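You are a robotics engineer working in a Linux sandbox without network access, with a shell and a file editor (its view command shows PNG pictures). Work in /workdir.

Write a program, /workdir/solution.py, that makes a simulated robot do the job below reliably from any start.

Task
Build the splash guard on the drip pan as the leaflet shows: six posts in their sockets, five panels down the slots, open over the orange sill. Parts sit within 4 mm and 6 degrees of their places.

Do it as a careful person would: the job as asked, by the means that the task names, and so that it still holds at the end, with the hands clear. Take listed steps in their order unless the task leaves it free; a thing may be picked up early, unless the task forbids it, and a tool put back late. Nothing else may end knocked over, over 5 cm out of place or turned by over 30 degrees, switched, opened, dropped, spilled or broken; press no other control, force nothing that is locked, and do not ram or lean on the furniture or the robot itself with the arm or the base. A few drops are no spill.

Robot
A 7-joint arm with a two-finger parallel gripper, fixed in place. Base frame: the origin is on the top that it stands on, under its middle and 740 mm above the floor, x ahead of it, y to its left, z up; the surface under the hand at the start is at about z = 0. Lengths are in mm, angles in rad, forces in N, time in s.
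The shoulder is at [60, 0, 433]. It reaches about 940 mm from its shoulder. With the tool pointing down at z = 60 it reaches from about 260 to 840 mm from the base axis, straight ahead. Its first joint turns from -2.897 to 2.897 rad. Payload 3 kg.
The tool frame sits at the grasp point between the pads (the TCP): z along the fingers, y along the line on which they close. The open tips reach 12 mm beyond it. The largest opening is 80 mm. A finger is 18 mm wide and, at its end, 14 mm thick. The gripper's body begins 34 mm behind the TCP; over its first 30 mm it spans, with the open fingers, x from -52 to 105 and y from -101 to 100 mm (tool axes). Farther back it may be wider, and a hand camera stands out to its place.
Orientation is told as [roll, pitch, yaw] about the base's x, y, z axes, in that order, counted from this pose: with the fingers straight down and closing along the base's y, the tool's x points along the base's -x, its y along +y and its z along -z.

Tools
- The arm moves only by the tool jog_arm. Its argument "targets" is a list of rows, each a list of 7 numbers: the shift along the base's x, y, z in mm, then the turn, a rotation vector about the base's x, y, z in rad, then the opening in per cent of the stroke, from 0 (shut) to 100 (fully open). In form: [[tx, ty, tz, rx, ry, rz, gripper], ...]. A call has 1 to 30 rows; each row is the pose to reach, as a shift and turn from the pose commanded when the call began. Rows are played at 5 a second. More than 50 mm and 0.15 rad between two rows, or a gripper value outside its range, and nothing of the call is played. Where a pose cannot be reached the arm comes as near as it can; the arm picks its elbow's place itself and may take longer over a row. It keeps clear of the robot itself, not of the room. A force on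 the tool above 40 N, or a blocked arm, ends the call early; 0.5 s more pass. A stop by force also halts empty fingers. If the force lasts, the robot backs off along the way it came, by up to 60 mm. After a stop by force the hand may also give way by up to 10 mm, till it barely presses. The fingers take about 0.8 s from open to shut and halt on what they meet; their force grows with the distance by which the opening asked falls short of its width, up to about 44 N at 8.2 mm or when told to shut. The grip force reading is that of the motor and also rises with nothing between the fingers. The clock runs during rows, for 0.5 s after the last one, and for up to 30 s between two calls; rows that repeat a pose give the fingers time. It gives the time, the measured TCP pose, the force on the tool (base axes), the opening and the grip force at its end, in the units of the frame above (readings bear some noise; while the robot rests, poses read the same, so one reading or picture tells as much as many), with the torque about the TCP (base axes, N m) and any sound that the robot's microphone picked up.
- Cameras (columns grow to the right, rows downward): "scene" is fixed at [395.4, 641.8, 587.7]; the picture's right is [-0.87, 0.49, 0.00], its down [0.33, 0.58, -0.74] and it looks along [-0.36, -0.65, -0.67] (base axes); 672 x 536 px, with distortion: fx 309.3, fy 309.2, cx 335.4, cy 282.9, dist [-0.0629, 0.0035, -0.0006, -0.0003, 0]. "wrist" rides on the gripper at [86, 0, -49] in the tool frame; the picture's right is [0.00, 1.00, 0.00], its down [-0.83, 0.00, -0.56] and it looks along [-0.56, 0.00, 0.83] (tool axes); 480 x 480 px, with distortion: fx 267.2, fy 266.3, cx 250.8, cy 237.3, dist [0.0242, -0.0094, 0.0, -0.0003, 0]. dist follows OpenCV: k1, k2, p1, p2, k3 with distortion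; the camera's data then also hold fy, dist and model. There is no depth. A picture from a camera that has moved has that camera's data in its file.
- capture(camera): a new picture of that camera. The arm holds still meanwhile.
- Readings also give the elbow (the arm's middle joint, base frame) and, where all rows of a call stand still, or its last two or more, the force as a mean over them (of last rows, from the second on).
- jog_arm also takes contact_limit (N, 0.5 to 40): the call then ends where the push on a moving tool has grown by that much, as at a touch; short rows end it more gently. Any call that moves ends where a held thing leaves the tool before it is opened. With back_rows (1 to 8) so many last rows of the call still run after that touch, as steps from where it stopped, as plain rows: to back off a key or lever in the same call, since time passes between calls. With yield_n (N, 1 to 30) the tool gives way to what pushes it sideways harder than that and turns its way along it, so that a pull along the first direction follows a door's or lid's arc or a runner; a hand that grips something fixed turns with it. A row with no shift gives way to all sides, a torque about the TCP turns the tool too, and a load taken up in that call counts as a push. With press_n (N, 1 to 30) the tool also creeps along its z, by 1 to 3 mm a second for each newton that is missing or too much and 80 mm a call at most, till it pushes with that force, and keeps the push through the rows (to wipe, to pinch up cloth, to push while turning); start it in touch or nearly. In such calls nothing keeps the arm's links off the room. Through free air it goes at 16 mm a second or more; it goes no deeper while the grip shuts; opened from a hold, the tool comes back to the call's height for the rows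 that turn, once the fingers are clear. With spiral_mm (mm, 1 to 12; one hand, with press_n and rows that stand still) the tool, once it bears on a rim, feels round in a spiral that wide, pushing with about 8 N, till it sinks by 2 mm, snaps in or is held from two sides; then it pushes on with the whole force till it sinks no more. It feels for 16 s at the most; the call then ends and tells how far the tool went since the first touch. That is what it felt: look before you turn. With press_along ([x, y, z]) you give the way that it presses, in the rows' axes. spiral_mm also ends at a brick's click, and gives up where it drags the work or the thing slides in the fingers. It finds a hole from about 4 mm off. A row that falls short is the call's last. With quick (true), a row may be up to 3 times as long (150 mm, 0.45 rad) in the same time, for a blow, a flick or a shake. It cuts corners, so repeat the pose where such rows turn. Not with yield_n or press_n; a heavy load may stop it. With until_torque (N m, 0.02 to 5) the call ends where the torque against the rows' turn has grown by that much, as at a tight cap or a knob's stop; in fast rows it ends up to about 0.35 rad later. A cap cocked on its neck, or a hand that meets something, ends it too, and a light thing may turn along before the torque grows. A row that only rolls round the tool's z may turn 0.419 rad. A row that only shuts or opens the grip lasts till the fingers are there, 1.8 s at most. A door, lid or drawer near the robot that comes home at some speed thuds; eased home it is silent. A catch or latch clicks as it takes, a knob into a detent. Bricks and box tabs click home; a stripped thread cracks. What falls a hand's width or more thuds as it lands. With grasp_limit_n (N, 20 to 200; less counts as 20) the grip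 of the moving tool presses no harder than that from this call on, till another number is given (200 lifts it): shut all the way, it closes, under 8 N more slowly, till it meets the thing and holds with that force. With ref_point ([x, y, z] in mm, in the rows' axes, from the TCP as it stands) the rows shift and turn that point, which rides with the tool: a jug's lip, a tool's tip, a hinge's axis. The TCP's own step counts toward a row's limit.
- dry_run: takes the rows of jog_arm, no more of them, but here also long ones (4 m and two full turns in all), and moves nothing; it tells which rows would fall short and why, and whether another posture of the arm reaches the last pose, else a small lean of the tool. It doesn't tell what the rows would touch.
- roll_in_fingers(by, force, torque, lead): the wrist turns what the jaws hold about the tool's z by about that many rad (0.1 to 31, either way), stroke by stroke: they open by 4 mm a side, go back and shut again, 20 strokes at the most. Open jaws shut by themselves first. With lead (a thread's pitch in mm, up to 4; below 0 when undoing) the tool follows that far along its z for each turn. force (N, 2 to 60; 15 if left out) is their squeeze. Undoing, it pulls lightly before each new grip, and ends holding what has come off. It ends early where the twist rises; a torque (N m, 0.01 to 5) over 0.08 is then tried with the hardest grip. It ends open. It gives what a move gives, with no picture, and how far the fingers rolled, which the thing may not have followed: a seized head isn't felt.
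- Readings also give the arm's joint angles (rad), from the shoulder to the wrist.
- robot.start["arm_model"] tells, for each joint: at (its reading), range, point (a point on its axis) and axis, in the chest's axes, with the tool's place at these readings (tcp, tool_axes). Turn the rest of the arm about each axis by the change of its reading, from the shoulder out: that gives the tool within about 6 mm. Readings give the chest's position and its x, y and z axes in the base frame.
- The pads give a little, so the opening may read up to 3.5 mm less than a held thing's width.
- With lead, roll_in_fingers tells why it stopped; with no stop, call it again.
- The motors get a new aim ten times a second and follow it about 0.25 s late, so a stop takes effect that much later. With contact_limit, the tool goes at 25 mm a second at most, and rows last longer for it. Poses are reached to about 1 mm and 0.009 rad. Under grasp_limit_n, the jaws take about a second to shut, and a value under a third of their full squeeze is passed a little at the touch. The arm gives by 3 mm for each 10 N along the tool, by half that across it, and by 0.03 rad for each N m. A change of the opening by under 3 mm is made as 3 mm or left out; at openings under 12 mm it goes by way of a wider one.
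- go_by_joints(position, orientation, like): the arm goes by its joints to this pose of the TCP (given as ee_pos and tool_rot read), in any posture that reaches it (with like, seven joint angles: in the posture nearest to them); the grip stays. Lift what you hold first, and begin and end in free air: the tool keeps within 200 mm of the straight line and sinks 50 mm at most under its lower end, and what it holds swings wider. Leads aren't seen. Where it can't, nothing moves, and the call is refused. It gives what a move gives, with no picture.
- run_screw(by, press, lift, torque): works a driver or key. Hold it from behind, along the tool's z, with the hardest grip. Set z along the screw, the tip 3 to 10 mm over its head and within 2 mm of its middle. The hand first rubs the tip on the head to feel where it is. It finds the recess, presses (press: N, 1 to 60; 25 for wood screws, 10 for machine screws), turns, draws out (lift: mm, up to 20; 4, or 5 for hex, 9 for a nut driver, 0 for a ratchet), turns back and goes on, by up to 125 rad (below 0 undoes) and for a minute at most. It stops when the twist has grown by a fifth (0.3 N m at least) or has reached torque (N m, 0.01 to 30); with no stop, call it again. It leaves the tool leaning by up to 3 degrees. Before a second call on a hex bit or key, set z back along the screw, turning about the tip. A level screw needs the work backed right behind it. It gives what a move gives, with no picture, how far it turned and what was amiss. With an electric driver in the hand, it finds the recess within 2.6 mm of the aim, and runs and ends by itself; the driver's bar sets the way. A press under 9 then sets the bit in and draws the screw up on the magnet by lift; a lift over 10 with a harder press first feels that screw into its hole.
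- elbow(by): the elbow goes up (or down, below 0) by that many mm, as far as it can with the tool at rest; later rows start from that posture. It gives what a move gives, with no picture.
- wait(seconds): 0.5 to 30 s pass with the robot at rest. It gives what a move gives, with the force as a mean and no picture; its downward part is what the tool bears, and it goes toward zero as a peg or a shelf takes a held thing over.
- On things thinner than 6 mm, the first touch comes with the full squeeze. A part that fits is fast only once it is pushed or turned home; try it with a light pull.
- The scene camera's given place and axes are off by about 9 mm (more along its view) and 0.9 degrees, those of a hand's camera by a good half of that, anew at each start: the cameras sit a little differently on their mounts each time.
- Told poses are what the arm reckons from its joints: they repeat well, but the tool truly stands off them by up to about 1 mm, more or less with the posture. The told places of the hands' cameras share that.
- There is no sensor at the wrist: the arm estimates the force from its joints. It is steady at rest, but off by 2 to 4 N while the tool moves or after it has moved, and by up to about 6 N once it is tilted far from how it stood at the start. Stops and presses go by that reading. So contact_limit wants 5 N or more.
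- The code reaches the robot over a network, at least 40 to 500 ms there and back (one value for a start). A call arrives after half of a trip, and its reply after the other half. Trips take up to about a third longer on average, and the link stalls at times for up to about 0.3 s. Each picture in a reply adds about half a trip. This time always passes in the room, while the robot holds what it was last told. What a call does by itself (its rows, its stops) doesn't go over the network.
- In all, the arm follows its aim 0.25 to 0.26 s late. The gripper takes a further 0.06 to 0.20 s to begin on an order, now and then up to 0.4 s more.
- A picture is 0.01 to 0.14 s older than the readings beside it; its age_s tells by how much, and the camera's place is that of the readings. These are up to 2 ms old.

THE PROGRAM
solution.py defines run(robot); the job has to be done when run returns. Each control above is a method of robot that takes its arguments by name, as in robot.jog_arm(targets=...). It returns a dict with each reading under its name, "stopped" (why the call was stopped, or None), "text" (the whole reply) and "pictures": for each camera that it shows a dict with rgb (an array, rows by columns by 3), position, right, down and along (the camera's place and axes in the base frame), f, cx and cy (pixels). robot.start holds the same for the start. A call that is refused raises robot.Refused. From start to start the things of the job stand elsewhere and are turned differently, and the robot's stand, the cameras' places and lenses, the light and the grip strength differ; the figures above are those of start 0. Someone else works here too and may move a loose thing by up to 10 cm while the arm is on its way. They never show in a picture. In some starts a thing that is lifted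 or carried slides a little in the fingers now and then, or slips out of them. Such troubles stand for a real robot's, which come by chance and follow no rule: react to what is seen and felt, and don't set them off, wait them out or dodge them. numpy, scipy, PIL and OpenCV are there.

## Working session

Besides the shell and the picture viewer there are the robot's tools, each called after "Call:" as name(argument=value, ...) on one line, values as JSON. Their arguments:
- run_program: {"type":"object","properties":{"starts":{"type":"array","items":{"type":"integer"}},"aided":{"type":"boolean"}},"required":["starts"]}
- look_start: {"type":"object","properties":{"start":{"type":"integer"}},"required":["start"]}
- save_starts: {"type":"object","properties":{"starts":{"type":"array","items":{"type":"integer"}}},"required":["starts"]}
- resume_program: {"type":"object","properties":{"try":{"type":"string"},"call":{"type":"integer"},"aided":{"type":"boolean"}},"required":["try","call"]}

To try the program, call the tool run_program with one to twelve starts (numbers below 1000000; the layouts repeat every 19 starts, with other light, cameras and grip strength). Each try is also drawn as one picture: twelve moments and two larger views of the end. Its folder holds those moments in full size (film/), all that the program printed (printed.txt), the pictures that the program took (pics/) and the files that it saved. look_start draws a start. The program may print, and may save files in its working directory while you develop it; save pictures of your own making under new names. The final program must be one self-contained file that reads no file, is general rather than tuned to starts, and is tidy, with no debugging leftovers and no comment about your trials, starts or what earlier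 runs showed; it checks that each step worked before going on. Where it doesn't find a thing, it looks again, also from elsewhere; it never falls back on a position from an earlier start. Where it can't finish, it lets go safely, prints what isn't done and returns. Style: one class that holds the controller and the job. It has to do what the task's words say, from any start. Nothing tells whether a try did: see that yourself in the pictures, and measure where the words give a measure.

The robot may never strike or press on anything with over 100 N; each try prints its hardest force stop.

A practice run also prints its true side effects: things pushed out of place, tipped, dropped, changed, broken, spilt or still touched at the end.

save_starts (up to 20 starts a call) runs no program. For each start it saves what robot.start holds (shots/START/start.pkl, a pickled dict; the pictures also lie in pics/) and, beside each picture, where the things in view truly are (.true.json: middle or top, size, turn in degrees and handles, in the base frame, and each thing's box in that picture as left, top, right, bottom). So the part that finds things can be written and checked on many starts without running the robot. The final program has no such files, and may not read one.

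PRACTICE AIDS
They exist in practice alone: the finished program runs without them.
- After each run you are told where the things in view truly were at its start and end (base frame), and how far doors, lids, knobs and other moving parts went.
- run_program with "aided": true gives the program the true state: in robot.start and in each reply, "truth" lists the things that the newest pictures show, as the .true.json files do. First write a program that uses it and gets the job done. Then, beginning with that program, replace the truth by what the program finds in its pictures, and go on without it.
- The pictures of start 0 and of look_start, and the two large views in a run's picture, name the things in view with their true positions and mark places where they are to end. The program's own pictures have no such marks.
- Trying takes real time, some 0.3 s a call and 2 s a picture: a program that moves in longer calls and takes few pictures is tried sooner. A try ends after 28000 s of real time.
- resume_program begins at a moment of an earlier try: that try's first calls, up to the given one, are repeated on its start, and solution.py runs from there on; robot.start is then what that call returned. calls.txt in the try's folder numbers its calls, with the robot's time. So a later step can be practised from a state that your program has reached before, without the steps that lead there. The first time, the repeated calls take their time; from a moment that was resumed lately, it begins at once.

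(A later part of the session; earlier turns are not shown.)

```bash
cd /workdir && sed -n 115,160p src/30_motion.py; cat src/44_recovery.py
```

```text
            reach = np.linalg.norm((centres - self.chain.points[0])[..., :2], axis=-1)
            local = np.stack([0 * reach, reach - 270, centres[..., 2]], -1)
            return (np.minimum(box_distance(local, FIXTURES), centres[..., 2] - self.CLEAR_Z) - radii).min(1)
        local = apply(inverse(self.board), centres) + (0, self.board_doubt, 0)
        guard = apply(inverse(self.board), self.pan[:3, 3]) + GUARD_BOX
        stores = [kind.store for kind in (self.posts, self.panels) if kind.stock != [] and self.empty_seats(kind)]
        return (box_distance(local, np.vstack([FIXTURES, BENCH, LEAFLET_STEPS, [guard] + stores])) - radii).min(1)

    def own_clearance(self, tools, places, axes):
        """By how much the arm exceeds the distance that the robot keeps from its own body and stand."""
        hand = tools @ np.array([(0, 60, -70, 1), (0, -60, -70, 1), (0, 0, -70, 1), (*CAMERA_AT, 1), (0, 0, 0, 1)]).T
        offsets = hand[:, :3] - self.chain.points[0, :, None]
        column = np.linalg.norm(offsets[:, :2], axis=1) - (141, 141, 141, 120, 120) - 6 * (hand[:, 2] < 160)
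        shoulder = np.linalg.norm(offsets, axis=1) - (210, 210, 210, 190, 260)
        wrist = places[:, 4] - places[:, 0]
        left = np.linalg.norm(wrist + 60 * axes[:, 5] - 65 * axes[:, 1], axis=1) - 168
        right = np.linalg.norm(wrist + 80 * axes[:, 5] - 16 * axes[:, 4] + 107 * axes[:, 1] + 10 * axes[:, 2], axis=1) - 101
        mast = np.linalg.norm(arm_spheres(places, axes)[0][..., :2] - MAST_AT, axis=2) - 112
        low = np.abs(tools[:, :3] @ np.array([(0, 85, -45, 1), (0, -85, -45, 1), (95, 0, -40, 1)]).T)
        stand = (low - np.array([[150], [192], [118]])).max(1)
        return np.minimum.reduce([column.min(1), shoulder.min(1), left, 2 * right, mast.min(1), 4 * stand.min(1)])

    def rate_paths(self, paths, extra):
        """For straight paths that end in free air: the costs of a spread of postures for each, and their joints there."""
        extra = np.broadcast_to(extra, len(paths))
        open_paths = np.isfinite(extra) | (np.arange(len(paths)) == 0)
        costs, joints = self.rate_postures(np.array(paths)[open_paths])
        rows = np.cumsum(open_paths) - 1
        return costs[rows] + extra[:, None], joints[rows]

    def rate_postures(self, paths):
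        seeds = np.array([np.vstack([seed_joints(self.chain, path[0]), self.joints]) for path in paths])
        joints, cost = seeds.reshape(-1, 7), 0.0
        for k in range(paths.shape[1]):
            previous = joints
            joints, miss = solve_joints(self.chain, np.repeat(paths[:, k], seeds.shape[1], 0), joints, 5 if k else 22)
            tools, places, axes = forward(self.chain, joints)
            room, own_room = self.arm_clearance(places, axes), self.own_clearance(tools, places, axes)
            margin = np.minimum(joints - self.chain.low, self.chain.high - joints).min(1)
            here = (np.maximum(60 - room, 0) / 20) ** 2 + (np.maximum(0.3 - margin, 0) / 0.12) ** 2
            here += (np.maximum(1.0 - joints[:, 3], 0) / 0.2) ** 2
            here += (np.maximum(620 - places[:, 3, 2], 0) / 150) ** 2 + np.abs(joints[:, 4]) / 2
            here += (np.maximum(22 - own_room, 0) / 10) ** 2
            if k:
                here += (np.abs(joints - previous).max(1) / 0.35) ** 2
            bad = (miss > 1.5) | (room < 15) | (margin < 0.03) | (own_room < 0)
    # ------------------------------------------------------------ recovering a part that has fallen

    def find_fallen(self, kind):
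        """The lying frame of a part that is neither in the stock nor in a seat."""
        taken = np.array([(frame @ kind.lying)[:3, 3] for frame in self.standing_parts(kind)] + [-1000 * UP])

        def is_free(frames):
            places = frames[:, :3, 3]
            local = apply(inverse(self.board), places)
            lowest = places[:, 2] - np.abs(frames[:, 2, :3]) @ kind.extent - kind.thickness / 2
            return ((np.linalg.norm((places[:, None] - taken) * (1, 1, 0.4), axis=2).min(1) > 26) & (lowest > -6)
                    & (box_distance(local, LEAFLET_STEPS[:1] + [(0, 20, 0), (0, 0, 200)]) > 0))

        store = apply(self.board, np.mean(kind.store, 0))
        around = [apply(self.board, (x, y, 0)) for y in (-150, 120) for x in (-480, -180, 180, 480)]
        for place in [store if self.lost_at is None else self.lost_at, store, self.pan[:3, 3]] + around:
            yaws = (np.arange(12) + self.random.random()) * np.pi / 6
            views = list(self.views_of(np.r_[place[:2], 20], 300, 130, yaws))
            lying, mark = search_fallen(views, kind, place, 220, is_free, self.random) if len(views) > 1 else (None, 0.0)
            for turned in (0.0, np.pi / 12):
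                if mark > 0.4:
                    close = list(self.views_of(lying[:3, 3], 210, 110, yaws + turned))
                    lying, mark = search_fallen(close + views[:3 - len(close)], kind, lying[:3, 3], 70, is_free, self.random)
                    if mark > 0.6:
                        return lying
        raise Setback(f"a {kind.name} is not to be found")

    def room_round(self, points):
        """How far the points keep from everything tall, as seen from above."""
        return np.linalg.norm((points[:, None] - self.obstacles())[..., :2], axis=2).min()

    def spare_spots(self):
        """Ways to lay a post on the board beside the holder, with level and free ground round it."""
        spots = [self.board @ upright((x, y, BOARD_Z), yaw) for x, y in SPARE_SPOTS for yaw in np.arange(12) * np.pi / 6]
        areas = [plan_grid(spot, 60, 25, 10).reshape(-1, 3) for spot in spots]
        return [spot @ pose(POST_RADIUS * UP) @ inverse(POST_LYING) for spot, area in zip(spots, areas)
                if (self.ground_under(area) == BOARD_Z).all() and self.room_round(area) > 25]

    def stand_up(self, lying):
        """Returns a lying post to the holder. If it lies aslant or ill for that, it is first laid beside the holder."""
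        kind, opening = self.posts, 36.0
        ground = self.ground_under(apply(lying, [(-30, 0, 0), (45, 0, 0)]))
        is_flat = abs(lying[2, 0]) < 0.25 and ground[0] == ground[1] and abs(lying[2, 3] - POST_RADIUS - ground[0]) < 5
        if is_flat:
            lying = upright(np.r_[lying[:2, 3], ground[0] + POST_RADIUS], yaw_of(lying))
        part = lying @ inverse(POST_LYING)
        styles = list(product((37, 20, 0, -20), [(np.pi, -0.31), (np.pi, -0.14), (0, 0.66), (np.pi, 0), (0, 0), (0, 0.35),
                                                 (0, -0.31), (np.pi, 0.35), (np.pi, 0.55)]))
        grasps = [POST_LYING @ hand_pose((offset, 0, 3 + 5 * abs(tilt)), yaw, tilt) for offset, (yaw, tilt) in styles]
        paths = [self.lift_path(kind, part, grasp) for grasp in grasps]
        costs = self.crowding([path[0] for path in paths], opening=opening) + [abs(offset - 20) / 40 for offset, _ in styles]
        costs[[self.ground_room(path[0], finger_ends(opening)) < 0 for path in paths]] = np.inf
        standing = [self.board @ upright(HOLDER_AT + (*hole, HOLDER_TOP_Z), yaw)
                    for hole in HOLDER_GRID for yaw in np.arange(12) * np.pi / 6]
        onward = np.full(len(grasps), np.inf)
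        for k in np.flatnonzero(np.isfinite(self.path_costs(paths, costs))):
            if is_flat and grasps[k][2, 2] < 0.01 and np.isfinite(onward).sum() < 3:
                ends = [self.lift_path(kind, frame, grasps[k]) for frame in standing]
                onward[k] = self.path_costs(ends, self.crowding([end[0] for end in ends])).min()
        self.misses.append(lying[:3, 3])
        choice = self.travel_to_best(paths, costs + np.minimum(onward, 100))
        self.opening = opening
        self.glide(paths[choice][1])
        self.lower(paths[choice][0][2, 3])
        self.grip(kind, part)
        self.glide(paths[choice][1], paths[choice][-1])
        self.set_down(standing if np.isfinite(onward[choice]) else self.spare_spots())
        kind.stock = None

    def resting(self, lying, load=(0, 0, 0)):
        """The frame in which the ground bears a panel that lies at this place and is pressed down at that point."""
        heights = self.ground_under(apply(lying, PANEL_FACE)) + PANEL_THICK / 2
        slope_x, slope_y, height = linprog(load + UP, -PANEL_FACE - UP, -heights, bounds=(None, None)).x
        return upright(np.r_[lying[:2, 3], height], yaw_of(lying)) @ pose(rotation=turn(np.arctan([slope_y, -slope_x, 0])))

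    def settled(self, lying):
        """The frame in which a panel was seen, corrected by how the ground there can bear it."""
        rests = [self.resting(shifted(lying, shift)) for shift in [0 * UP, *5 * heading(np.arange(8) * np.pi / 4)]]
        best = min(rests, key=lambda rest: np.dot(gap(rest, lying), (1, 80)))
        return shifted(best, (lying - best)[:3, 3] * (1, 1, 0)) if np.dot(gap(best, lying), (1, 80)) < 14 else lying

    def pinch_plans(self, lying):
        """Ways to pinch a lying panel: for each its poses, as a function of roll, push and depth, a path and a cost.

        It costs more if the panel lies aslant, and more again if it may rock or tip as it is pushed.
        """
        def tipping(frame, load):
            return np.linalg.norm(self.resting(frame, load)[:3, 2] - lying[:3, 2])

        part, plans = lying @ inverse(PANEL_LYING), []
        rocking = max(tipping(lying, 0.45 * load) for load in PRESS_POINTS[1:])
        for half in HALVES:
            edge = lying @ half @ pose((0, -PANEL_HEIGHT / 2, PANEL_THICK / 2))
            unrest = 60 * np.linalg.norm(lying[:2, 2]) + 40 * rocking + 15 * self.misses_at(lying)
            unrest += 100 * max(tipping(shifted(lying, push * edge[:3, 1]), half[:3, 1] * reach) for push, reach in ((8, 38), (22, 0)))
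            for yaw, tilt in product((0, np.pi), (0, 0.2, -0.2)):
                hand = hand_pose((0, STROKE / 2, FINGER_END * math.cos(tilt) - 9 * abs(tilt)), yaw, tilt)

                def poses(roll, push, depth, edge=edge, hand=hand):
                    return shifted(edge @ pose(-depth * UP, turn([roll, 0, 0])) @ hand, push * edge[:3, 1] * (1, 1, 0))

                start, end = poses(PINCH_ROLL, -6, 1), poses(0, 16, 3)
                room, spare = (min(self.ground_room(tool, finger_ends(STROKE, margin)) for tool in (start, end)) for margin in (0, 5))
                cost = self.crowding([start, end], opening=STROKE).max() + 10 * abs(tilt) + 1.5 * np.clip(7 - spare, 0, 10)
                path = self.lift_path(self.panels, part, inverse(part) @ start)
                plans.append((poses, [end] + path, cost + unrest if room > -2 else np.inf))
        ways, paths, costs = zip(*plans)
        return ways, paths, np.array(costs)

    def slides_freely(self, lying, load, end):
        """Whether a lying panel, pressed down at that point, gets to the end without running into anything."""
        distance, angle = gap(*(upright(frame[:3, 3], yaw_of(frame)) for frame in (lying, end)))
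        room = min(self.room_round(apply(lying, PANEL_FACE)) - 2, 6)
        frames = [between(lying, end, share) for share in np.linspace(0, 1, 2 + int((distance + 70 * angle) / 8))]
        for here, there in zip(frames, frames[1:]):
            resting = self.resting(here, load)
            before = apply(resting, 1.06 * PANEL_FACE)
            after = apply(there @ inverse(here), before)
            is_blocked = (self.ground_under(after) > np.maximum(before[:, 2] + 4, self.ground_under(before))).any()
            if is_blocked or self.room_round(apply(there, PANEL_FACE)) < room or (angle > 0.1 and resting[2, 2] < 0.999):
                return False
        return True

    def drag_plans(self, lying, load, end):
        """Paths on which the fingertips slide a lying panel along, their costs, and the opening: wide if it is to turn."""
        spin = np.angle(np.exp(1j * (yaw_of(end) - yaw_of(lying))))
        opening, yaws = (60.0, (3, 9)) if abs(spin) > 0.1 else (0.0, range(12))
        first, last = (apply(self.resting(frame, load), load) + UP * (FINGER_END + 2) for frame in (lying, end))
        part, paths, costs = lying @ inverse(PANEL_LYING), [], []
        for tilt, yaw in product((0.0, 0.35, 0.7), yaw_of(lying) + np.array(yaws) * np.pi / 6):
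            start, stop = hand_pose(first, yaw, tilt), hand_pose(last, yaw + spin, tilt)
            trail = [between(stop, start, share) for share in (0.0, 0.33, 0.67)]
            paths.append(trail + self.lift_path(self.panels, part, inverse(part) @ start))
            costs.append(self.crowding(trail + [start], opening=opening).max() + 6 * tilt)
        return paths, costs, opening

    def rack_rests(self):
        """Frames in which a panel lies squarely across both rails, with room for the fingers between them."""
        return [self.board @ pose(RACK_AT + (0, y, GROUND[-1, 1, 2] + PANEL_THICK / 2)) @ half
                for y in (-40, -10, 20, 50) for half in HALVES]

    def better_place(self, lying):
        """Where to press on a lying panel and where to slide it so that it is easier to pinch; None if it lies best as it is."""
        best, least = None, self.path_costs(*self.pinch_plans(lying)[1:]).min()
        if least < 10:
            return None
        loads = [load for load in PRESS_POINTS if self.path_costs(*self.drag_plans(lying, load, lying)[:2]).min() < 60]
        shifts = (10 + 190 * self.random.random((400, 1)) ** 2) * heading(self.random.uniform(0, 2 * np.pi, 400))
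        spins = self.random.uniform(-1.6, 1.6, 400) * (self.random.random(400) < 0.6) * (lying[2, 2] > 0.999)
        ends = [self.resting(upright(lying[:3, 3] + shift, yaw_of(lying) + spin)) for shift, spin in zip(shifts, spins)]
        ends += [rest for rest in self.rack_rests() if rest[:3, 0] @ lying[:3, 0] > 0]
        plans = [self.pinch_plans(end)[1:] for end in ends]
        efforts = [5 + np.dot(gap(lying, end), (1 / 30, 1)) for end in ends]
        guesses = np.add(efforts, [3 + costs.min() + max(340 - self.reach_to(end), 0) / 5 for (_, costs), end in zip(plans, ends)])
        for k in np.argsort(guesses):
            free = [load for load in loads if guesses[k] < least and self.slides_freely(lying, load, ends[k])]
            cost = efforts[k] + self.path_costs(*plans[k]).min() if free else np.inf
            for load in free:
                if cost < least and self.path_costs(*self.drag_plans(lying, load, ends[k])[:2]).min() < 60:
                    best, least = (load, ends[k]), cost
        return best

    def drag(self, lying, load, end):
        """Slides a lying panel along under the fingertips."""
        paths, costs, opening = self.drag_plans(lying, load, end)
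        stop, _, _, start, above, *_, top = paths[self.travel_to_best(paths, costs)]
        self.opening = opening
        self.glide(above)
        self.lower(start[2, 3] - 12, 6)
        self.bear_down(shifted(stop, UP * (self.aim - stop)[2, 3]))
        self.lost_at = end[:3, 3]
        self.glide(shifted(self.aim, 30 * UP), shifted(self.aim, (top - start)[:3, 3]))

    def pinch(self, lying):
        """Takes a lying panel by its long edges: one finger pushes it on till the other drops past its far edge."""
        ways, paths, costs = self.pinch_plans(lying)
        choice = self.travel_to_best(paths, costs)
        poses = ways[choice]
        self.misses.append(lying[:3, 3])
        self.opening = STROKE
        self.glide(shifted(poses(PINCH_ROLL, -6, 0), 14 * UP))
        self.jog(poses(PINCH_ROLL, -6, 5), step=2, contact_limit=6)
        depth = (poses(PINCH_ROLL, -6, 0) - self.tool)[:3, 3] @ lying[:3, 2]
        if depth < -2:
            raise Setback("the finger does not get beside the panel")
        levelling = [poses(PINCH_ROLL * (1 - share), 5 + 4 * share, depth + 1.7 * share) for share in np.linspace(0, 1, 8)]
        self.jog(poses(PINCH_ROLL, -6, depth), *levelling, step=3)
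        self.jog(poses(0, 16, depth + 3.2), step=1)
        if self.force[2] > 18:
            raise Setback("the other finger does not get beside the panel")
        depth += 3.2 + np.clip(self.ground_room(self.aim, finger_ends(STROKE)) - 4, 0, 5)
        self.jog(poses(0, 16, depth), step=1, contact_limit=15)
        self.grip(self.pinched, lying @ inverse(PANEL_LYING), poses(0, 0, max(depth - 1.5, PANEL_THICK)))
        self.glide(shifted(self.aim, 30 * UP), paths[choice][-1])
        if depth < 9:
            self.deepen()
        self.sight_held(self.look())

    def deepen(self):
        """Rests a panel that is pinched by the very fingertips on the rails, and slides the fingers farther past it."""
        shifts = self.rest_at([rest @ inverse(PANEL_LYING) for rest in self.rack_rests()])
        part = self.tool @ self.held.frame
        self.set_opening(STROKE)
        self.jog(shifted(self.aim, -9 * UP), step=1, contact_limit=25)
        self.grip(self.pinched, part)
        self.glide(*(shifted(self.aim, shift) for shift in shifts))

    def level_cost(self, number):
        """What it costs to bring a pinched panel into that seat, with the hand lying level beside the guard."""
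        kind, held = self.pinched, inverse(PANEL_LYING @ hand_pose((0, 0, FINGER_TIP), 0.0))
        plans = [self.seat_path(kind, self.seat(kind, number) @ turned, held) for turned in kind.turns]
        return self.path_costs(*zip(*plans)).min() + max(350 - self.reach_to(self.seat(kind, number)), 0) / 20

    def reseat(self, lying):
        """Brings a lying panel into the empty seat that suits a level hand best."""
        kind = self.pinched
        cost, number = min((self.level_cost(number), number) for number in self.empty_seats(kind))
        if not np.isfinite(cost):
            raise OutOfReach("no empty seat leaves room for a level hand")
        for view in self.views_of_seat(self.seat(kind, number)):
            self.track_pan(view, self.seat(kind, number))
            break
        self.pinch(lying)
        self.install(number)

    def recover(self, kind):
        """Finds a part that has fallen and takes the next step towards its seat."""
        kind.stock = []
        lying = self.find_fallen(kind)
        self.lost_at = lying[:3, 3]
        if kind is self.posts:
            self.stand_up(lying)
        elif lying[2, 2] < 0.75:
            part = max((lying @ half @ inverse(PANEL_LYING) for half in HALVES), key=lambda frame: frame[2, 3])
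            kind.stock = [part @ pose(-4 * UP)]
            self.fetch(kind, kind.stock[0], self.seat(*self.next_seat()))
        else:
            lying = self.settled(lying)
            slide = self.better_place(lying)
            self.drag(lying, *slide) if slide else self.reseat(lying)
```

```bash
cd /workdir && cat src/25_kinds.py src/42_handling.py src/48_work.py
```

```text
def locate_disc(view, frame, half):
    """The frame of the empty socket that shows within half of the given one, or None."""
    grid = plan_grid(frame, half + 16, half + 16, 1.0)
    for spot in peaks(disc_scores(view, grid, 1.0)[16:-16, 16:-16], 1, 0.35, 1):
        disc, borne = fit_edges(view, view.gray, disc_samples([0]) - outline(SOCKET_PLACES[0], 0, 0),
                                pose(grid[16:-16, 16:-16][spot], frame[:3, :3]), (2, 2, 0.01, 1e-4, 1e-4, 1e-4), (2.5, 1.5), 3)
        if borne.mean() > 0.7:
            return disc
    return None


def locate_post(view, frame, half):
    """The frame of the post whose top shows within half of the given one, or None."""
    for top, _ in spot_post_tops(view, frame[:3, 3], half, 1):
        top, share = fit_post_top(view, top)
        if share > 0.5:
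            return min((top @ third for third in THIRDS), key=lambda turned: gap(turned, frame)[1])
    return None


def locate_panel(view, frame, half):
    """The frame of the panel whose top edge shows within half of the given one's line, or None."""
    for top, mark in spot_panel_tops(view, frame, 1, half, 1):
        top, share = fit_panel_top(view, top)
        if share > 0.5 and mark > 0.5:
            return shifted(top, top[:3, 0] * ((frame[:3, 3] - top[:3, 3]) @ top[:3, 0]))
    return None


def standing_posts(view, centre):
    tops = [fit_post_top(view, top) for top, _ in spot_post_tops(view, centre, 190, 10)]
    return [top for top, share in tops if share > 0.5]


def standing_panels(view, rack):
    tops = [fit_panel_top(view, top) for top, mark in spot_panel_tops(view, rack, 40, 140, 7) if mark > 0.5]
    return [top for top, share in tops if share > 0.8]


# ---------------------------------------------------------------- the kinds of part
# turns: the part's symmetries. grasps: tool frames in the part's frame. points, corners: its upper body and its ends.
# entry: how deep it goes into its seat. drops: from how high it may be let go. hover, step_back, step_aside: from
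# where the seat is sighted. slack: how it may slide in the fingers. store: the box round its full stock.
# stock: the frames of the parts that stand ready, or None till they are looked for. placed: the filled seats.

def post_kind():
    styles = [(yaw, tilt) for tilt in np.radians([0, 12, -12, 22, -22, 32, 42]) for yaw in (np.pi / 3, 0.0)]
    ring = POST_RADIUS * heading(np.arange(8) * np.pi / 4)
    return Record(name="post", turns=THIRDS, thickness=2 * POST_RADIUS, opening=44.0, entry=POST_FOOT,
                  seats=[socket @ pose(UP * POST_BODY) for socket in SOCKETS],
                  grasps=[third @ hand_pose(-12 * UP, yaw, tilt) for yaw, tilt in styles for third in THIRDS],
                  grasp_costs=np.repeat([6 * abs(tilt) + 2 * (tilt < 0) + 0.5 * (yaw == 0) for yaw, tilt in styles], 3),
                  points=np.vstack([ring - depth * UP for depth in (0, 20, 40, 60, 80)]),
                  corners=np.array([0 * UP, -2 * POST_HALF * UP]),
                  drops=(0.0,), hover=62.0, step_back=30.0, step_aside=0.0,
                  dithers=[(0, 0), (0, 0), (1.5, 0), (-0.8, 1.3), (-0.8, -1.3)], press_at=(0, 0),
                  locate=locate_post, silhouette=post_silhouette, contrast=0.5, slack=(4, 0.5, 4, 0.004, 0.07, 0.003),
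                  lying=POST_LYING, is_round=True, extent=(45, 0, 0), rim=POST_RIM, channel="is_blue", rim_contrast=0.6,
                  store=[(-382, -62, 0), (-228, 52, HOLDER_TOP_Z)], stock=None, placed=set())


def panel_kind():
    styles = [(0, 0), (12, 0), (-18, 0), (34, 0), (-34, 0), (18, 15), (34, 15), (18, 30), (34, 30), (34, 42),
              (52, 32), (52, 44), (59, 45), (54, 55)]
    middles = (SOCKET_PLACES[:-1] + SOCKET_PLACES[1:]) / 2
    return Record(name="panel", turns=HALVES, thickness=PANEL_THICK, opening=26.0, entry=POST_BODY,
                  seats=[upright(middle + UP * PANEL_HEIGHT, (k + 2) * np.pi / 3) for k, middle in enumerate(middles)],
                  grasps=[half @ hand_pose((offset, 0, -6 if offset > 55 else -9), 0.0, math.radians(tilt))
                          for offset, tilt in styles for half in HALVES],
                  grasp_costs=np.repeat([abs(offset) / 12 + tilt / 10 for offset, tilt in styles], 2),
                  points=np.array([(x, 0, -z) for x in np.linspace(-0.5, 0.5, 11) * PANEL_LENGTH for z in (0, 20, 40, 60)]),
                  corners=np.array([(end * PANEL_LENGTH / 2, 0, -z) for end in (-1, 1) for z in (0, PANEL_HEIGHT)]),
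                  drops=(0.0, 10.0, 20.0, 30.0), hover=107.0, step_back=0.0, step_aside=40.0,
                  dithers=[(0, 0), (0, 0), (2, 0), (-2, 0), (0, 2), (0, -2), (4, 0), (-4, 0)], press_at=(0, 35, -35, 0),
                  locate=locate_panel, silhouette=panel_silhouette, contrast=0.15, slack=(4, 0.5, 4, 0.004, 0.07, 0.003),
                  lying=PANEL_LYING, is_round=False, extent=(PANEL_LENGTH / 2, PANEL_HEIGHT / 2, 0), rim=PANEL_RIM,
                  channel="pale", rim_contrast=0.12,
                  store=[(237, -120, 0), (363, 112, RACK_TOP_Z)], stock=None, placed=set())


def pinched_kind(panels):
    """A panel that is held across its long edges, with the fingers pointing at its face."""
    upside_down = pose(-PANEL_HEIGHT * UP, turn([np.pi, 0, 0]))
    return Record(**{**vars(panels), "turns": HALVES + [half @ upside_down for half in HALVES],
                     "thickness": PANEL_HEIGHT - 1, "drops": (44.0, 52.0, 60.0, 68.0), "step_aside": 0.0,
                     "silhouette": face_silhouette, "slack": (4, 0.5, 2, 0.03, 0.06, 0.01)})


    # ------------------------------------------------------------ handling a part

    def misses_at(self, frame):
        """How often a grip has failed at about this place."""
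        return sum(np.linalg.norm(place - frame[:3, 3]) < 20 for place in self.misses)

    def grip(self, kind, part, tool=None):
        """Shuts the fingers on the part, which they meet as the tool would in that pose."""
        self.set_opening(0)
        self.held = Record(kind=kind, frame=inverse(self.tool if tool is None else tool) @ part)
        self.held.home = self.tool @ self.held.frame
        self.check_grip()
        self.misses = [place for place in self.misses if np.linalg.norm(place - part[:3, 3]) > 55]

    def check_grip(self):
        if abs(self.width - self.held.kind.thickness) > 2:
            raise Setback(f"the {self.held.kind.name} is not in the fingers")

    def fetch(self, kind, part, seat):
        """Takes a part from the stock, with a grip that also suits the seat."""
        self.misses.append(part[:3, 3])
        paths, costs = zip(*(self.seat_path(kind, seat, inverse(grasp)) for grasp in kind.grasps))
        seating = self.path_costs(paths, costs).reshape(-1, len(kind.turns)).min(1).repeat(len(kind.turns))
        paths = [self.lift_path(kind, part, grasp) for grasp in kind.grasps]
        choice = self.travel_to_best(paths, seating + kind.grasp_costs + self.crowding([path[0] for path in paths], part))
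        self.opening = kind.opening
        self.glide(paths[choice][2 if kind is self.posts else -1])
        seen = kind.locate(self.look(), part, 8) if part[2, 2] > 0.999 else part
        if seen is None and self.misses_at(part) > 1:
            seen = part
        if seen is None or (kind is self.panels and gap(seen, part)[1] > 0.05):
            raise Setback(f"the {kind.name} does not stand as it seemed to")
        path = self.lift_path(kind, seen, kind.grasps[choice])
        self.glide(path[1])
        self.glide(path[0], step=5, contact_limit=12)
        self.grip(kind, seen)
        kind.stock = [other for other in kind.stock if other is not part]
        self.glide(path[1], path[-1])
        self.sight_held(self.look())

    def sight_held(self, view):
        """Finds how the part sits in the fingers now, and tells by what angle it has turned there."""
        self.check_grip()
        before = self.held.frame
        frame, mark = fit_held(view, self.held.kind, before)
        if mark > 0.3:
            self.held.frame = frame
        return gap(before, self.held.frame)[1]

    def lower(self, height, limit=8):
        """Lowers the tool to that height, or till something stops it; tells how far above the height it ends."""
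        for _ in range(3):
            before = self.tool[2, 3]
            self.jog(shifted(self.aim, UP * (height - self.aim[2, 3])), step=4, contact_limit=limit)
            if self.tool[2, 3] < height + 5 or self.tool[2, 3] > before - 1.5:
                break
        return self.tool[2, 3] - height

    def let_go(self):
        """Opens the fingers. A pinched panel fills their whole stroke, so they are peeled off it, the lower one first."""
        kind, self.held = self.held.kind, None
        if kind is not self.pinched:
            return self.set_opening(kind.opening - 4)
        self.set_opening(STROKE)
        side = 1 if self.aim[2, 1] > 0 else -1
        pivot = pose((0, side * STROKE / 2, FINGER_TIP))
        peeled = [self.aim @ pivot @ pose(rotation=turn([side * angle, 0, 0])) @ inverse(pivot) for angle in (0.08, 0.16, 0.24)]
        clear = shifted(peeled[-1], 5 * side * self.aim[:3, 1])
        self.glide(*peeled, clear, shifted(clear, -25 * self.aim[:3, 2]), step=10)

    def rest_at(self, frames):
        """Lowers the held part to whichever of these frames suits the arm best; returns the shifts that lead up again."""
        kind = self.held.kind
        paths = [self.lift_path(kind, frame, inverse(self.held.frame)) for frame in frames]
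        path = paths[self.travel_to_best(paths, self.crowding([path[0] for path in paths]))]
        self.glide(path[1])
        if self.lower(path[0][2, 3] - 2 * OVERSHOOT, 6) > 12 and kind is not self.pinched:
            self.bear_down(spiral_mm=8)
        if self.tool[2, 3] > path[0][2, 3] + 7:
            raise Setback(f"the {kind.name} does not come to rest")
        self.lost_at = (self.tool @ self.held.frame)[:3, 3]
        return [(frame - path[0])[:3, 3] for frame in (path[1], path[-1])]

    def set_down(self, frames):
        shifts = self.rest_at(frames)
        self.let_go()
        self.glide(*(shifted(self.aim, shift) for shift in shifts))

    def put_back(self):
        """Returns the held part, if there is one, to where it was taken from."""
        if self.held:
            self.set_down([self.held.home @ turned for turned in self.held.kind.turns])
            self.posts.stock = self.panels.stock = None

    def insert(self, kind, number, turned, dither):
        """Sights the seat and lowers the held part into it. Tells how proud it stands, or None if it stays out."""
        for _ in range(3):
            self.glide(self.seat_path(kind, self.seat(kind, number) @ turned, self.held.frame)[0][2])
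            view = self.look()
            swivel = self.sight_held(view)
            moved_by = 0.0 if kind is self.pinched else self.track_pan(view, self.seat(kind, number))
            if swivel < 0.04 and moved_by < 6:
                break
        seat = self.seat(kind, number) @ pose((*dither, 0)) @ turned
        (bottom, mouth, _, _), _ = self.seat_path(kind, seat, self.held.frame)
        self.glide(shifted(mouth, UP * 8), mouth)
        short = self.lower(bottom[2, 3] - OVERSHOOT) - OVERSHOOT
        self.check_grip()
        if short < 9:
            return self.tool[2, 3] - (seat @ inverse(self.held.frame))[2, 3]
        self.glide(shifted(mouth, UP * 8), step=15)
        return None

    def install(self, number):
        """Puts the held part into that seat and makes sure that it sits there."""
        kind = self.held.kind
        plans = [self.seat_path(kind, self.seat(kind, number) @ turned, self.held.frame) for turned in kind.turns]
        turned = kind.turns[self.travel_to_best(*zip(*plans))]
        for dither in kind.dithers:
            proud = self.insert(kind, number, turned, dither)
            if proud is not None:
                break
        else:
            raise Setback(f"the {kind.name} does not enter its seat")
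        (_, mouth, hover, top), _ = self.seat_path(kind, self.seat(kind, number) @ turned, self.held.frame)
        kind.placed.add(number)
        self.let_go()
        if proud > SEATED:
            self.glide(shifted(self.aim, UP * (top[2, 3] - self.aim[2, 3])))
            self.press_home(kind, number)
        else:
            self.glide(shifted(self.aim, UP * max(32, mouth[2, 3] - self.aim[2, 3])), hover)
        if not (self.shows_seated(kind, number, self.look()) or self.is_seated(kind, number)):
            raise Setback(f"the {kind.name} is not seen in its seat")

    def shows_seated(self, kind, number, view):
        seat = self.seat(kind, number)
        part = kind.locate(view, seat, 6)
        return part is not None and np.linalg.norm(apply(part, kind.corners) - apply(seat, kind.corners), axis=1).max() < 7

    def is_seated(self, kind, number):
        return any(self.shows_seated(kind, number, view) for view in self.views_of_seat(self.seat(kind, number)))

    def views_of_seat(self, seat):
        return self.views_of(seat[:3, 3], 190, 70, yaw_of(seat) + np.array([2, -2, 1, -1, 3, -3]) * np.pi / 4)

    def press_home(self, kind, number):
        """Pushes a part that stands proud down with the shut fingers, and feels that it is home."""
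        seat = self.seat(kind, number)
        self.set_opening(0)
        for offset in kind.press_at:
            tools = [hand_pose(apply(seat, (offset, 0, FINGER_TIP + 9 * abs(tilt))), yaw_of(seat) + quarter * np.pi / 2, tilt)
                     for tilt in (0.0, 0.4) for quarter in range(4)]
            paths = [[shifted(tool, UP * height) for height in (0, 40, 85, 110)] for tool in tools]
            path = paths[self.travel_to_best(paths, np.repeat((0, 8), 4) + self.crowding([path[1] for path in paths]))]
            self.glide(path[2])
            proud = self.lower(path[0][2, 3] - OVERSHOOT, 14) - OVERSHOOT
            self.glide(path[-1])
            if proud < SEATED + 1:
                return
        kind.placed.remove(number)
        self.lost_at = seat[:3, 3]
        raise Setback(f"the {kind.name} does not go home")

    # ------------------------------------------------------------ the job

    def inspect(self):
        """Looks which seats are filled: over the whole pan, and from close by wherever that comes as a surprise."""
        view = self.find_pan()
        for kind in (self.posts, self.panels):
            for number in range(len(kind.seats)):
                expected = number in kind.placed
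                if self.shows_seated(kind, number, view) != expected and self.is_seated(kind, number) != expected:
                    kind.placed ^= {number}

    def get_clear(self):
        """Raises the hand into free air from wherever it has stopped."""
        if self.held and abs(self.width - self.held.kind.thickness) > 2:
            self.held, self.lost_at = None, self.tool[:3, 3]
        if not self.held and self.width > 2:
            self.opening = min(max(self.width, 30), STROKE)
        self.jog(shifted(self.aim, UP * max(0, 215 - self.aim[2, 3])))

    def regain_footing(self):
        """After a setback: looks again at what may have changed."""
        self.get_clear()
        self.posts.stock = self.panels.stock = None
        if self.held and abs(self.held.home[2, 2]) < 0.6:
            self.put_back()
        if self.calibrated:
            self.inspect()

    def missing(self):
        return [(kind, number) for kind in (self.posts, self.panels) for number in self.empty_seats(kind)]

    def next_seat(self):
        """Posts come first, and seats near the wall. Seats that a fallen panel could be brought to are kept for last."""
        kind = self.posts if self.empty_seats(self.posts) else self.panels
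        return kind, max(self.empty_seats(kind), key=lambda number: (kind is self.panels and min(self.level_cost(number), 20),
                                                                     (inverse(self.board) @ self.seat(kind, number))[1, 3]))

    def take(self, kind, seat):
        """Gets a part into the fingers, or sees to one that has fallen if the stock has no more."""
        if not kind.stock:
            kind.stock = self.survey_holder() if kind is self.posts else self.survey_rack()
        part = min(kind.stock, key=self.misses_at, default=None)
        if part is not None and self.misses_at(part) % 3 < 2:
            return self.fetch(kind, part, seat)
        if part is not None:
            self.misses.append(part[:3, 3])
        self.recover(kind)

    def step(self):
        """Does the next piece of the job; tells whether all of it is done."""
        if not self.calibrated:
            self.find_board()
            self.find_pan()
            self.calibrate()
        if not self.missing():
            self.inspect()
            return not self.missing()
        kind, number = self.next_seat()
        if self.held and self.held.kind is not kind:
            self.put_back()
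        if not self.held:
            self.take(kind, self.seat(kind, number))
        if self.held:
            try:
                self.install(number)
            except OutOfReach:
                self.put_back()
                raise
        return False

    def release(self):
        """Sets the held part down on whatever lies below it."""
        if self.held:
            self.lower(BOARD_Z + FINGER_END, 6)
            self.let_go()

    def give_up(self):
        """Lets go safely and tells what is left to do."""
        for action in (self.get_clear, self.put_back, self.release, self.get_clear):
            try:
                action()
            except (Setback, self.robot.Refused) as setback:
                print(f"Setback: {setback}.")
        left = [f"{kind.name} {number + 1}" for kind, number in self.missing()]
        print("Not done:", f"not in place: {', '.join(left)}." if left else "the last look over the guard.")

    def build(self):
        """Works step by step, as long as setbacks are followed by progress."""
        patience, fewest, is_upset = PATIENCE, len(self.missing()), False
        while patience:
            patience -= 1
            try:
                if is_upset:
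                    self.regain_footing()
                    is_upset = False
                if self.step():
                    return print("The splash guard is built.")
            except (Setback, self.robot.Refused) as setback:
                print(f"Setback: {setback}.")
                is_upset = True
            if len(self.missing()) < fewest:
                patience, fewest = PATIENCE, len(self.missing())
        self.give_up()


def run(robot):
    GuardBuilder(robot).build()
```

```bash
cd /workdir && cat dev/t_post.py dev/off.py dev/mk.py dev/br.sh; cat src/40_job.py; grep -n "POST_LYING\|PANEL_LYING *=" src/2*.py
```

```text
exec(open('/workdir/dev/off.py').read())
def plans(b,lying,skews,detail=False):
    kind,opening=b.posts,36.
    part = lying @ inverse(POST_LYING); best=np.inf
    for skew in skews:
        opening=36+abs(skew)*45
        styles = list(product((37, 20, 0, -20), [(np.pi, -0.31), (np.pi, -0.14), (0, 0.66), (np.pi, 0), (0, 0), (0, 0.35),(0, -0.31), (np.pi, 0.35), (np.pi, 0.55)]))
        grasps = [POST_LYING @ hand_pose((offset, 0, 3 + 5 * abs(tilt)), yaw+skew, tilt) for offset, (yaw, tilt) in styles]
        paths = [b.lift_path(kind, part, grasp) for grasp in grasps]
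        costs = b.crowding([path[0] for path in paths], opening=opening)
        g=np.array([b.ground_room(path[0], finger_ends(opening)) for path in paths])
        if detail: print(costs.reshape(4,-1).round(0),g.reshape(4,-1).round(0),sep='\n')
        costs[g<0]=np.inf
        if np.isfinite(costs).any():
            best=min(best,b.path_costs(paths,costs).min(),500)
            if best<500: return best
    return best
if len(sys.argv)==1:
    b=builder(16)[0]; b.posts.placed={0,2,3,4,5}; b.posts.stock=[]
    l=upright((587,-318,20),np.radians(-105)); print(plans(b,l,[0],True),plans(b,l,[.4,-.4]),plans(b,l,[.8,-.8]))
else:
    rng=np.random.default_rng(int(sys.argv[1])); from collections import Counter; C=Counter()
    for i in range(150):
        s=rng.integers(19); b=builder(s)[0]; b.posts.stock=[]
        for _ in range(5): b.posts.placed.add(b.next_seat()[1])
        while 1:
            p=HOLDER_AT+(*HOLDER_GRID[rng.integers(6)],0)+rng.uniform(45,150)*heading(rng.uniform(0,7))
            l=b.board@upright(p,rng.uniform(0,7)); g=b.ground_under(plan_grid(l,50,10,5).reshape(-1,3))
            if np.ptp(g)<9 and g.max()<30: break
        l[2,3]=g.max()+12
        r=[plans(b,l,sk) for sk in ([0],[0,.4,-.4],[0,.4,-.4,.8,-.8])]
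        key=tuple('ok' if x<500 else 'reach' if x==500 else 'block' for x in r); C[key]+=1
        if key[-1]!='ok': print(s,p[:2].round(0),g.max(),round(b.reach_to(l)),key[-1],end=' | ')
    print(C)
"""offline planner harness"""
import pickle,sys,glob,json,os
os.environ['OMP_NUM_THREADS']='1'; os.environ['OPENBLAS_NUM_THREADS']='1'
exec(''.join(open(f).read() for f in sorted(glob.glob('/workdir/src/[1234]*.py'))))
np.set_printoptions(suppress=True,precision=2,linewidth=200)
def truth(s):
    T={}
    cur=None
    for l in open('/workdir/truth.txt'):
        if l.startswith('=='): cur=int(l.split()[1]); continue
        if cur!=s: continue
        name=l[:l.index('[')].strip(); p=eval(l[l.index('['):l.index(']')+1]); yaw=float(l.split(']')[-1].split()[0])
        T.setdefault(name,[]).append((np.array(p),np.radians(yaw)))
    return T
def builder(s):
    st=pickle.load(open(f'/workdir/shots/{s}/start.pkl','rb'))
    b=GuardBuilder(Record(start=st)); T=truth(s)
    p,y=T.get('rd kit board',[(np.array([433,-315,0.]),np.pi) if s==4 else (np.array([529,83,0.]),np.radians(-135))])[0]; b.board=upright(p*(1,1,0),y)
    b.board_doubt=0.
    p,yp=T['nal drip pan'][0]; b.pan=upright(np.r_[p[:2],34],yp+np.radians(300))
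    posts=[b.board@upright((x,yy,111),np.radians(25*(3*j+i))) for j,yy in enumerate((-50,40)) for i,x in enumerate((-370,-305,-240))]
    panels=[b.board@pose((300,yy,88)) for yy in range(-100,93,48)]
    return b,posts,panels
"""python3 dev/mk.py [RUN START CALL] [drops=[('panel',n_placed,height,dx,dy),..]] [stop=N installs] [extra=file] -> dev solution.py"""
import sys,re
exec(open('/workdir/dev/ld.py').read())
a=[x for x in sys.argv[1:] if '=' not in x]; o=dict(x.split('=',1) for x in sys.argv[1:] if '=' in x)
src=''.join(open(f).read() for f in sorted(glob.glob('/workdir/src/*.py')))
t=f"\n\nDROPS={o.get('drops','[]')}\nSTOP={o.get('stop',99)}\n"
if a:
    run,st,call=map(int,a); L=load(run,st); T={}
    for _,_,r in L[:call+1]:
        for x in r.get('truth') or []: T[x['name']]=x
    B,P=T['splash guard kit board'],T['hexagonal drip pan']; pl={'post':[],'panel':[]}
    for l in open(rundir(run,st)+'/printed.txt'):
        m=re.match(r'install@(\d+) == (\w+) (\d)',l)
        if m and int(m[1])<=call: pl[m[2]].append(int(m[3]))
    t+=f"RESUME=({(*B['centre'][:2],B['yaw'])},{(*P['centre'][:2],P['yaw'])},{mount_of(run,st).tolist()},{pl['post']},{pl['panel']})\n"
else: t+="RESUME=None\n"
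print(t.strip())
open('/workdir/solution.py','w').write(src+t+open('/workdir/dev/xbase.py').read()+open('/workdir/dev/inject.py').read()+(open(o['extra']).read() if 'extra' in o else '')+open('/workdir/dev/footer.py').read())
import ast; ast.parse(open('/workdir/solution.py').read())
# brief of a run: only the unusual lines
for d in "$@"; do echo "=== $d"; grep -v -e '^  #' -e '^\s*$' runs/$d/printed.txt | python3 -c "
import sys,re
for l in sys.stdin:
    l=l.rstrip()
    if l.startswith('fit_held'):
        v=[float(x) for x in re.findall(r'-?\d+\.\d+',l)]
        if max(map(abs,v[:6]))<2.5 and v[6]>0.42: continue
    if l.startswith('sight_corners') and 'none' not in l and max(abs(float(x)) for x in re.findall(r'-?\d+\.\d+',l))<4: continue
    if l.startswith('locate_') and 'NONE' not in l and max(abs(float(x)) for x in re.findall(r'-?\d+\.\d+',l))<2.5: continue
    if l.startswith('insert') and 'proud' in l and abs(float(l.split()[-1]))<2.5: continue
    if l.startswith('install'): print(l.split('@')[1].split()[0]+l.split()[2][1],end=' '); continue
    if l.startswith(('mount','cpu','find_pan','inspect')): continue
    if l.startswith('survey'): print(l.split()[0],l.count('[')-1,end='; '); continue
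    print(l[:130])
"; done
    def sight_corners(self, view, half):
        """Where the view shows the pan's corners, each by its empty socket or by the top of its post."""
        corners = {}
        for number, socket in enumerate(SOCKETS):
            if number in self.posts.placed:
                frame = locate_post(view, self.seat(self.posts, number), half)
            else:
                frame = locate_disc(view, self.pan @ socket, half)
            if frame is not None:
                corners[number] = np.r_[frame[:2, 3], RIM_Z]
        return corners

    def track_pan(self, view, seat):
        """Brings the pan's frame up to date, trusting most the corners next to the seat; tells how far it has moved."""
        corners = self.sight_corners(view, 8)
        places = apply(self.pan, SOCKET_PLACES)
        distances = np.linalg.norm((places - seat[:3, 3])[:, :2], axis=1)
        bearers = set(np.flatnonzero(distances < SOCKET_CIRCLE * 0.6))
        if len(corners) < len(bearers) or not bearers & set(corners):
            raise Setback("the pan is not where it was")
        seen = np.array([corners.get(number, place) for number, place in enumerate(places)])
        weights = [math.exp(-distance / 50) if number in corners else 1e-4 for number, distance in enumerate(distances)]
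        self.pan = align(SOCKET_PLACES, seen, weights)
        return np.linalg.norm(apply(self.pan, SOCKET_PLACES) - places, axis=1).max()

    def find_pan(self):
        """Finds the pan anew, wherever it has been moved, and returns a picture of it."""
        for place in [self.pan[:3, 3]] + [apply(self.board, PAN_AT + (x, -40, 0)) for x in (0, -120, 120)]:
            for view in self.views_of(place, 340, 130):
                pan = search_pan(view, place, 300, 6, least=4)
                if pan is not None:
                    self.pan = pan
                    return view
        raise Setback("the pan is not to be seen")

    def fit_board(self, posts):
        """Corrects the board's frame by the posts in its holder; beyond doubt if they span the whole grid of holes."""
        seen, holes = np.array([post[:3, 3] * (1, 1, 0) for post in posts]), np.c_[HOLDER_GRID, np.zeros(6)]
        local = apply(inverse(self.board), seen)
        middle = (local.min(0) + local.max(0)) / 2
        distances = np.linalg.norm(local[:, None] - middle - holes, axis=2)
        if len(posts) > 2 and distances.min(1).max() < 20:
            self.board, self.board_doubt = align(HOLDER_AT + holes[distances.argmin(1)], seen), 0.0
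        elif self.board_doubt:
            self.board = self.board @ pose(middle - HOLDER_AT)

    def survey(self, kind, views, spot):
        """The parts that stand ready, as spotted in as many of the views as it takes to find one for each empty seat."""
        parts, seats = [], [self.seat(kind, number) for number in range(len(kind.seats))]
        for view in views:
            for part in spot(view):
                if min(gap(part, other)[0] for other in parts + seats) > 25:
                    parts.append(part)
            if len(parts) >= len(self.empty_seats(kind)):
                break
        return parts

    def survey_holder(self):
        """The posts that stand in the holder, nearest first."""
        centre = apply(self.board, HOLDER_AT + UP * HOLDER_TOP_Z)
        posts = self.survey(self.posts, self.views_of(centre, 220, 90), lambda view: standing_posts(view, centre))
        if posts:
            self.fit_board(posts)
        return sorted(posts, key=self.reach_to)

    def survey_rack(self):
        """The panels that stand in the rack, farthest first."""
        rack = self.board @ pose(RACK_AT + UP * RACK_TOP_Z)
        views = (view for lead, angles in ((110, (-90, 90)), (50, (-120, -60, 60, 120)))
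                 for view in islice(self.views_of(rack[:3, 3], 230, lead, yaw_of(rack) + np.radians(angles)), 1))
        panels = self.survey(self.panels, views, lambda view: standing_panels(view, rack))
        return sorted(panels, key=self.reach_to, reverse=True)

    def reach_to(self, frame):
        return np.linalg.norm((frame[:3, 3] - self.chain.points[0])[:2])

src/24_fallen.py:3:# POST_LYING and PANEL_LYING place that frame in the part's own.
src/24_fallen.py:7:POST_LYING = pose(-POST_HALF * UP, turn([0, -np.pi / 2, 0]))
src/24_fallen.py:8:PANEL_LYING = pose(-PANEL_HEIGHT / 2 * UP, turn([np.pi / 2, 0, 0]))
src/25_kinds.py:58:                  lying=POST_LYING, is_round=True, extent=(45, 0, 0), rim=POST_RIM, channel="is_blue", rim_contrast=0.6,
```

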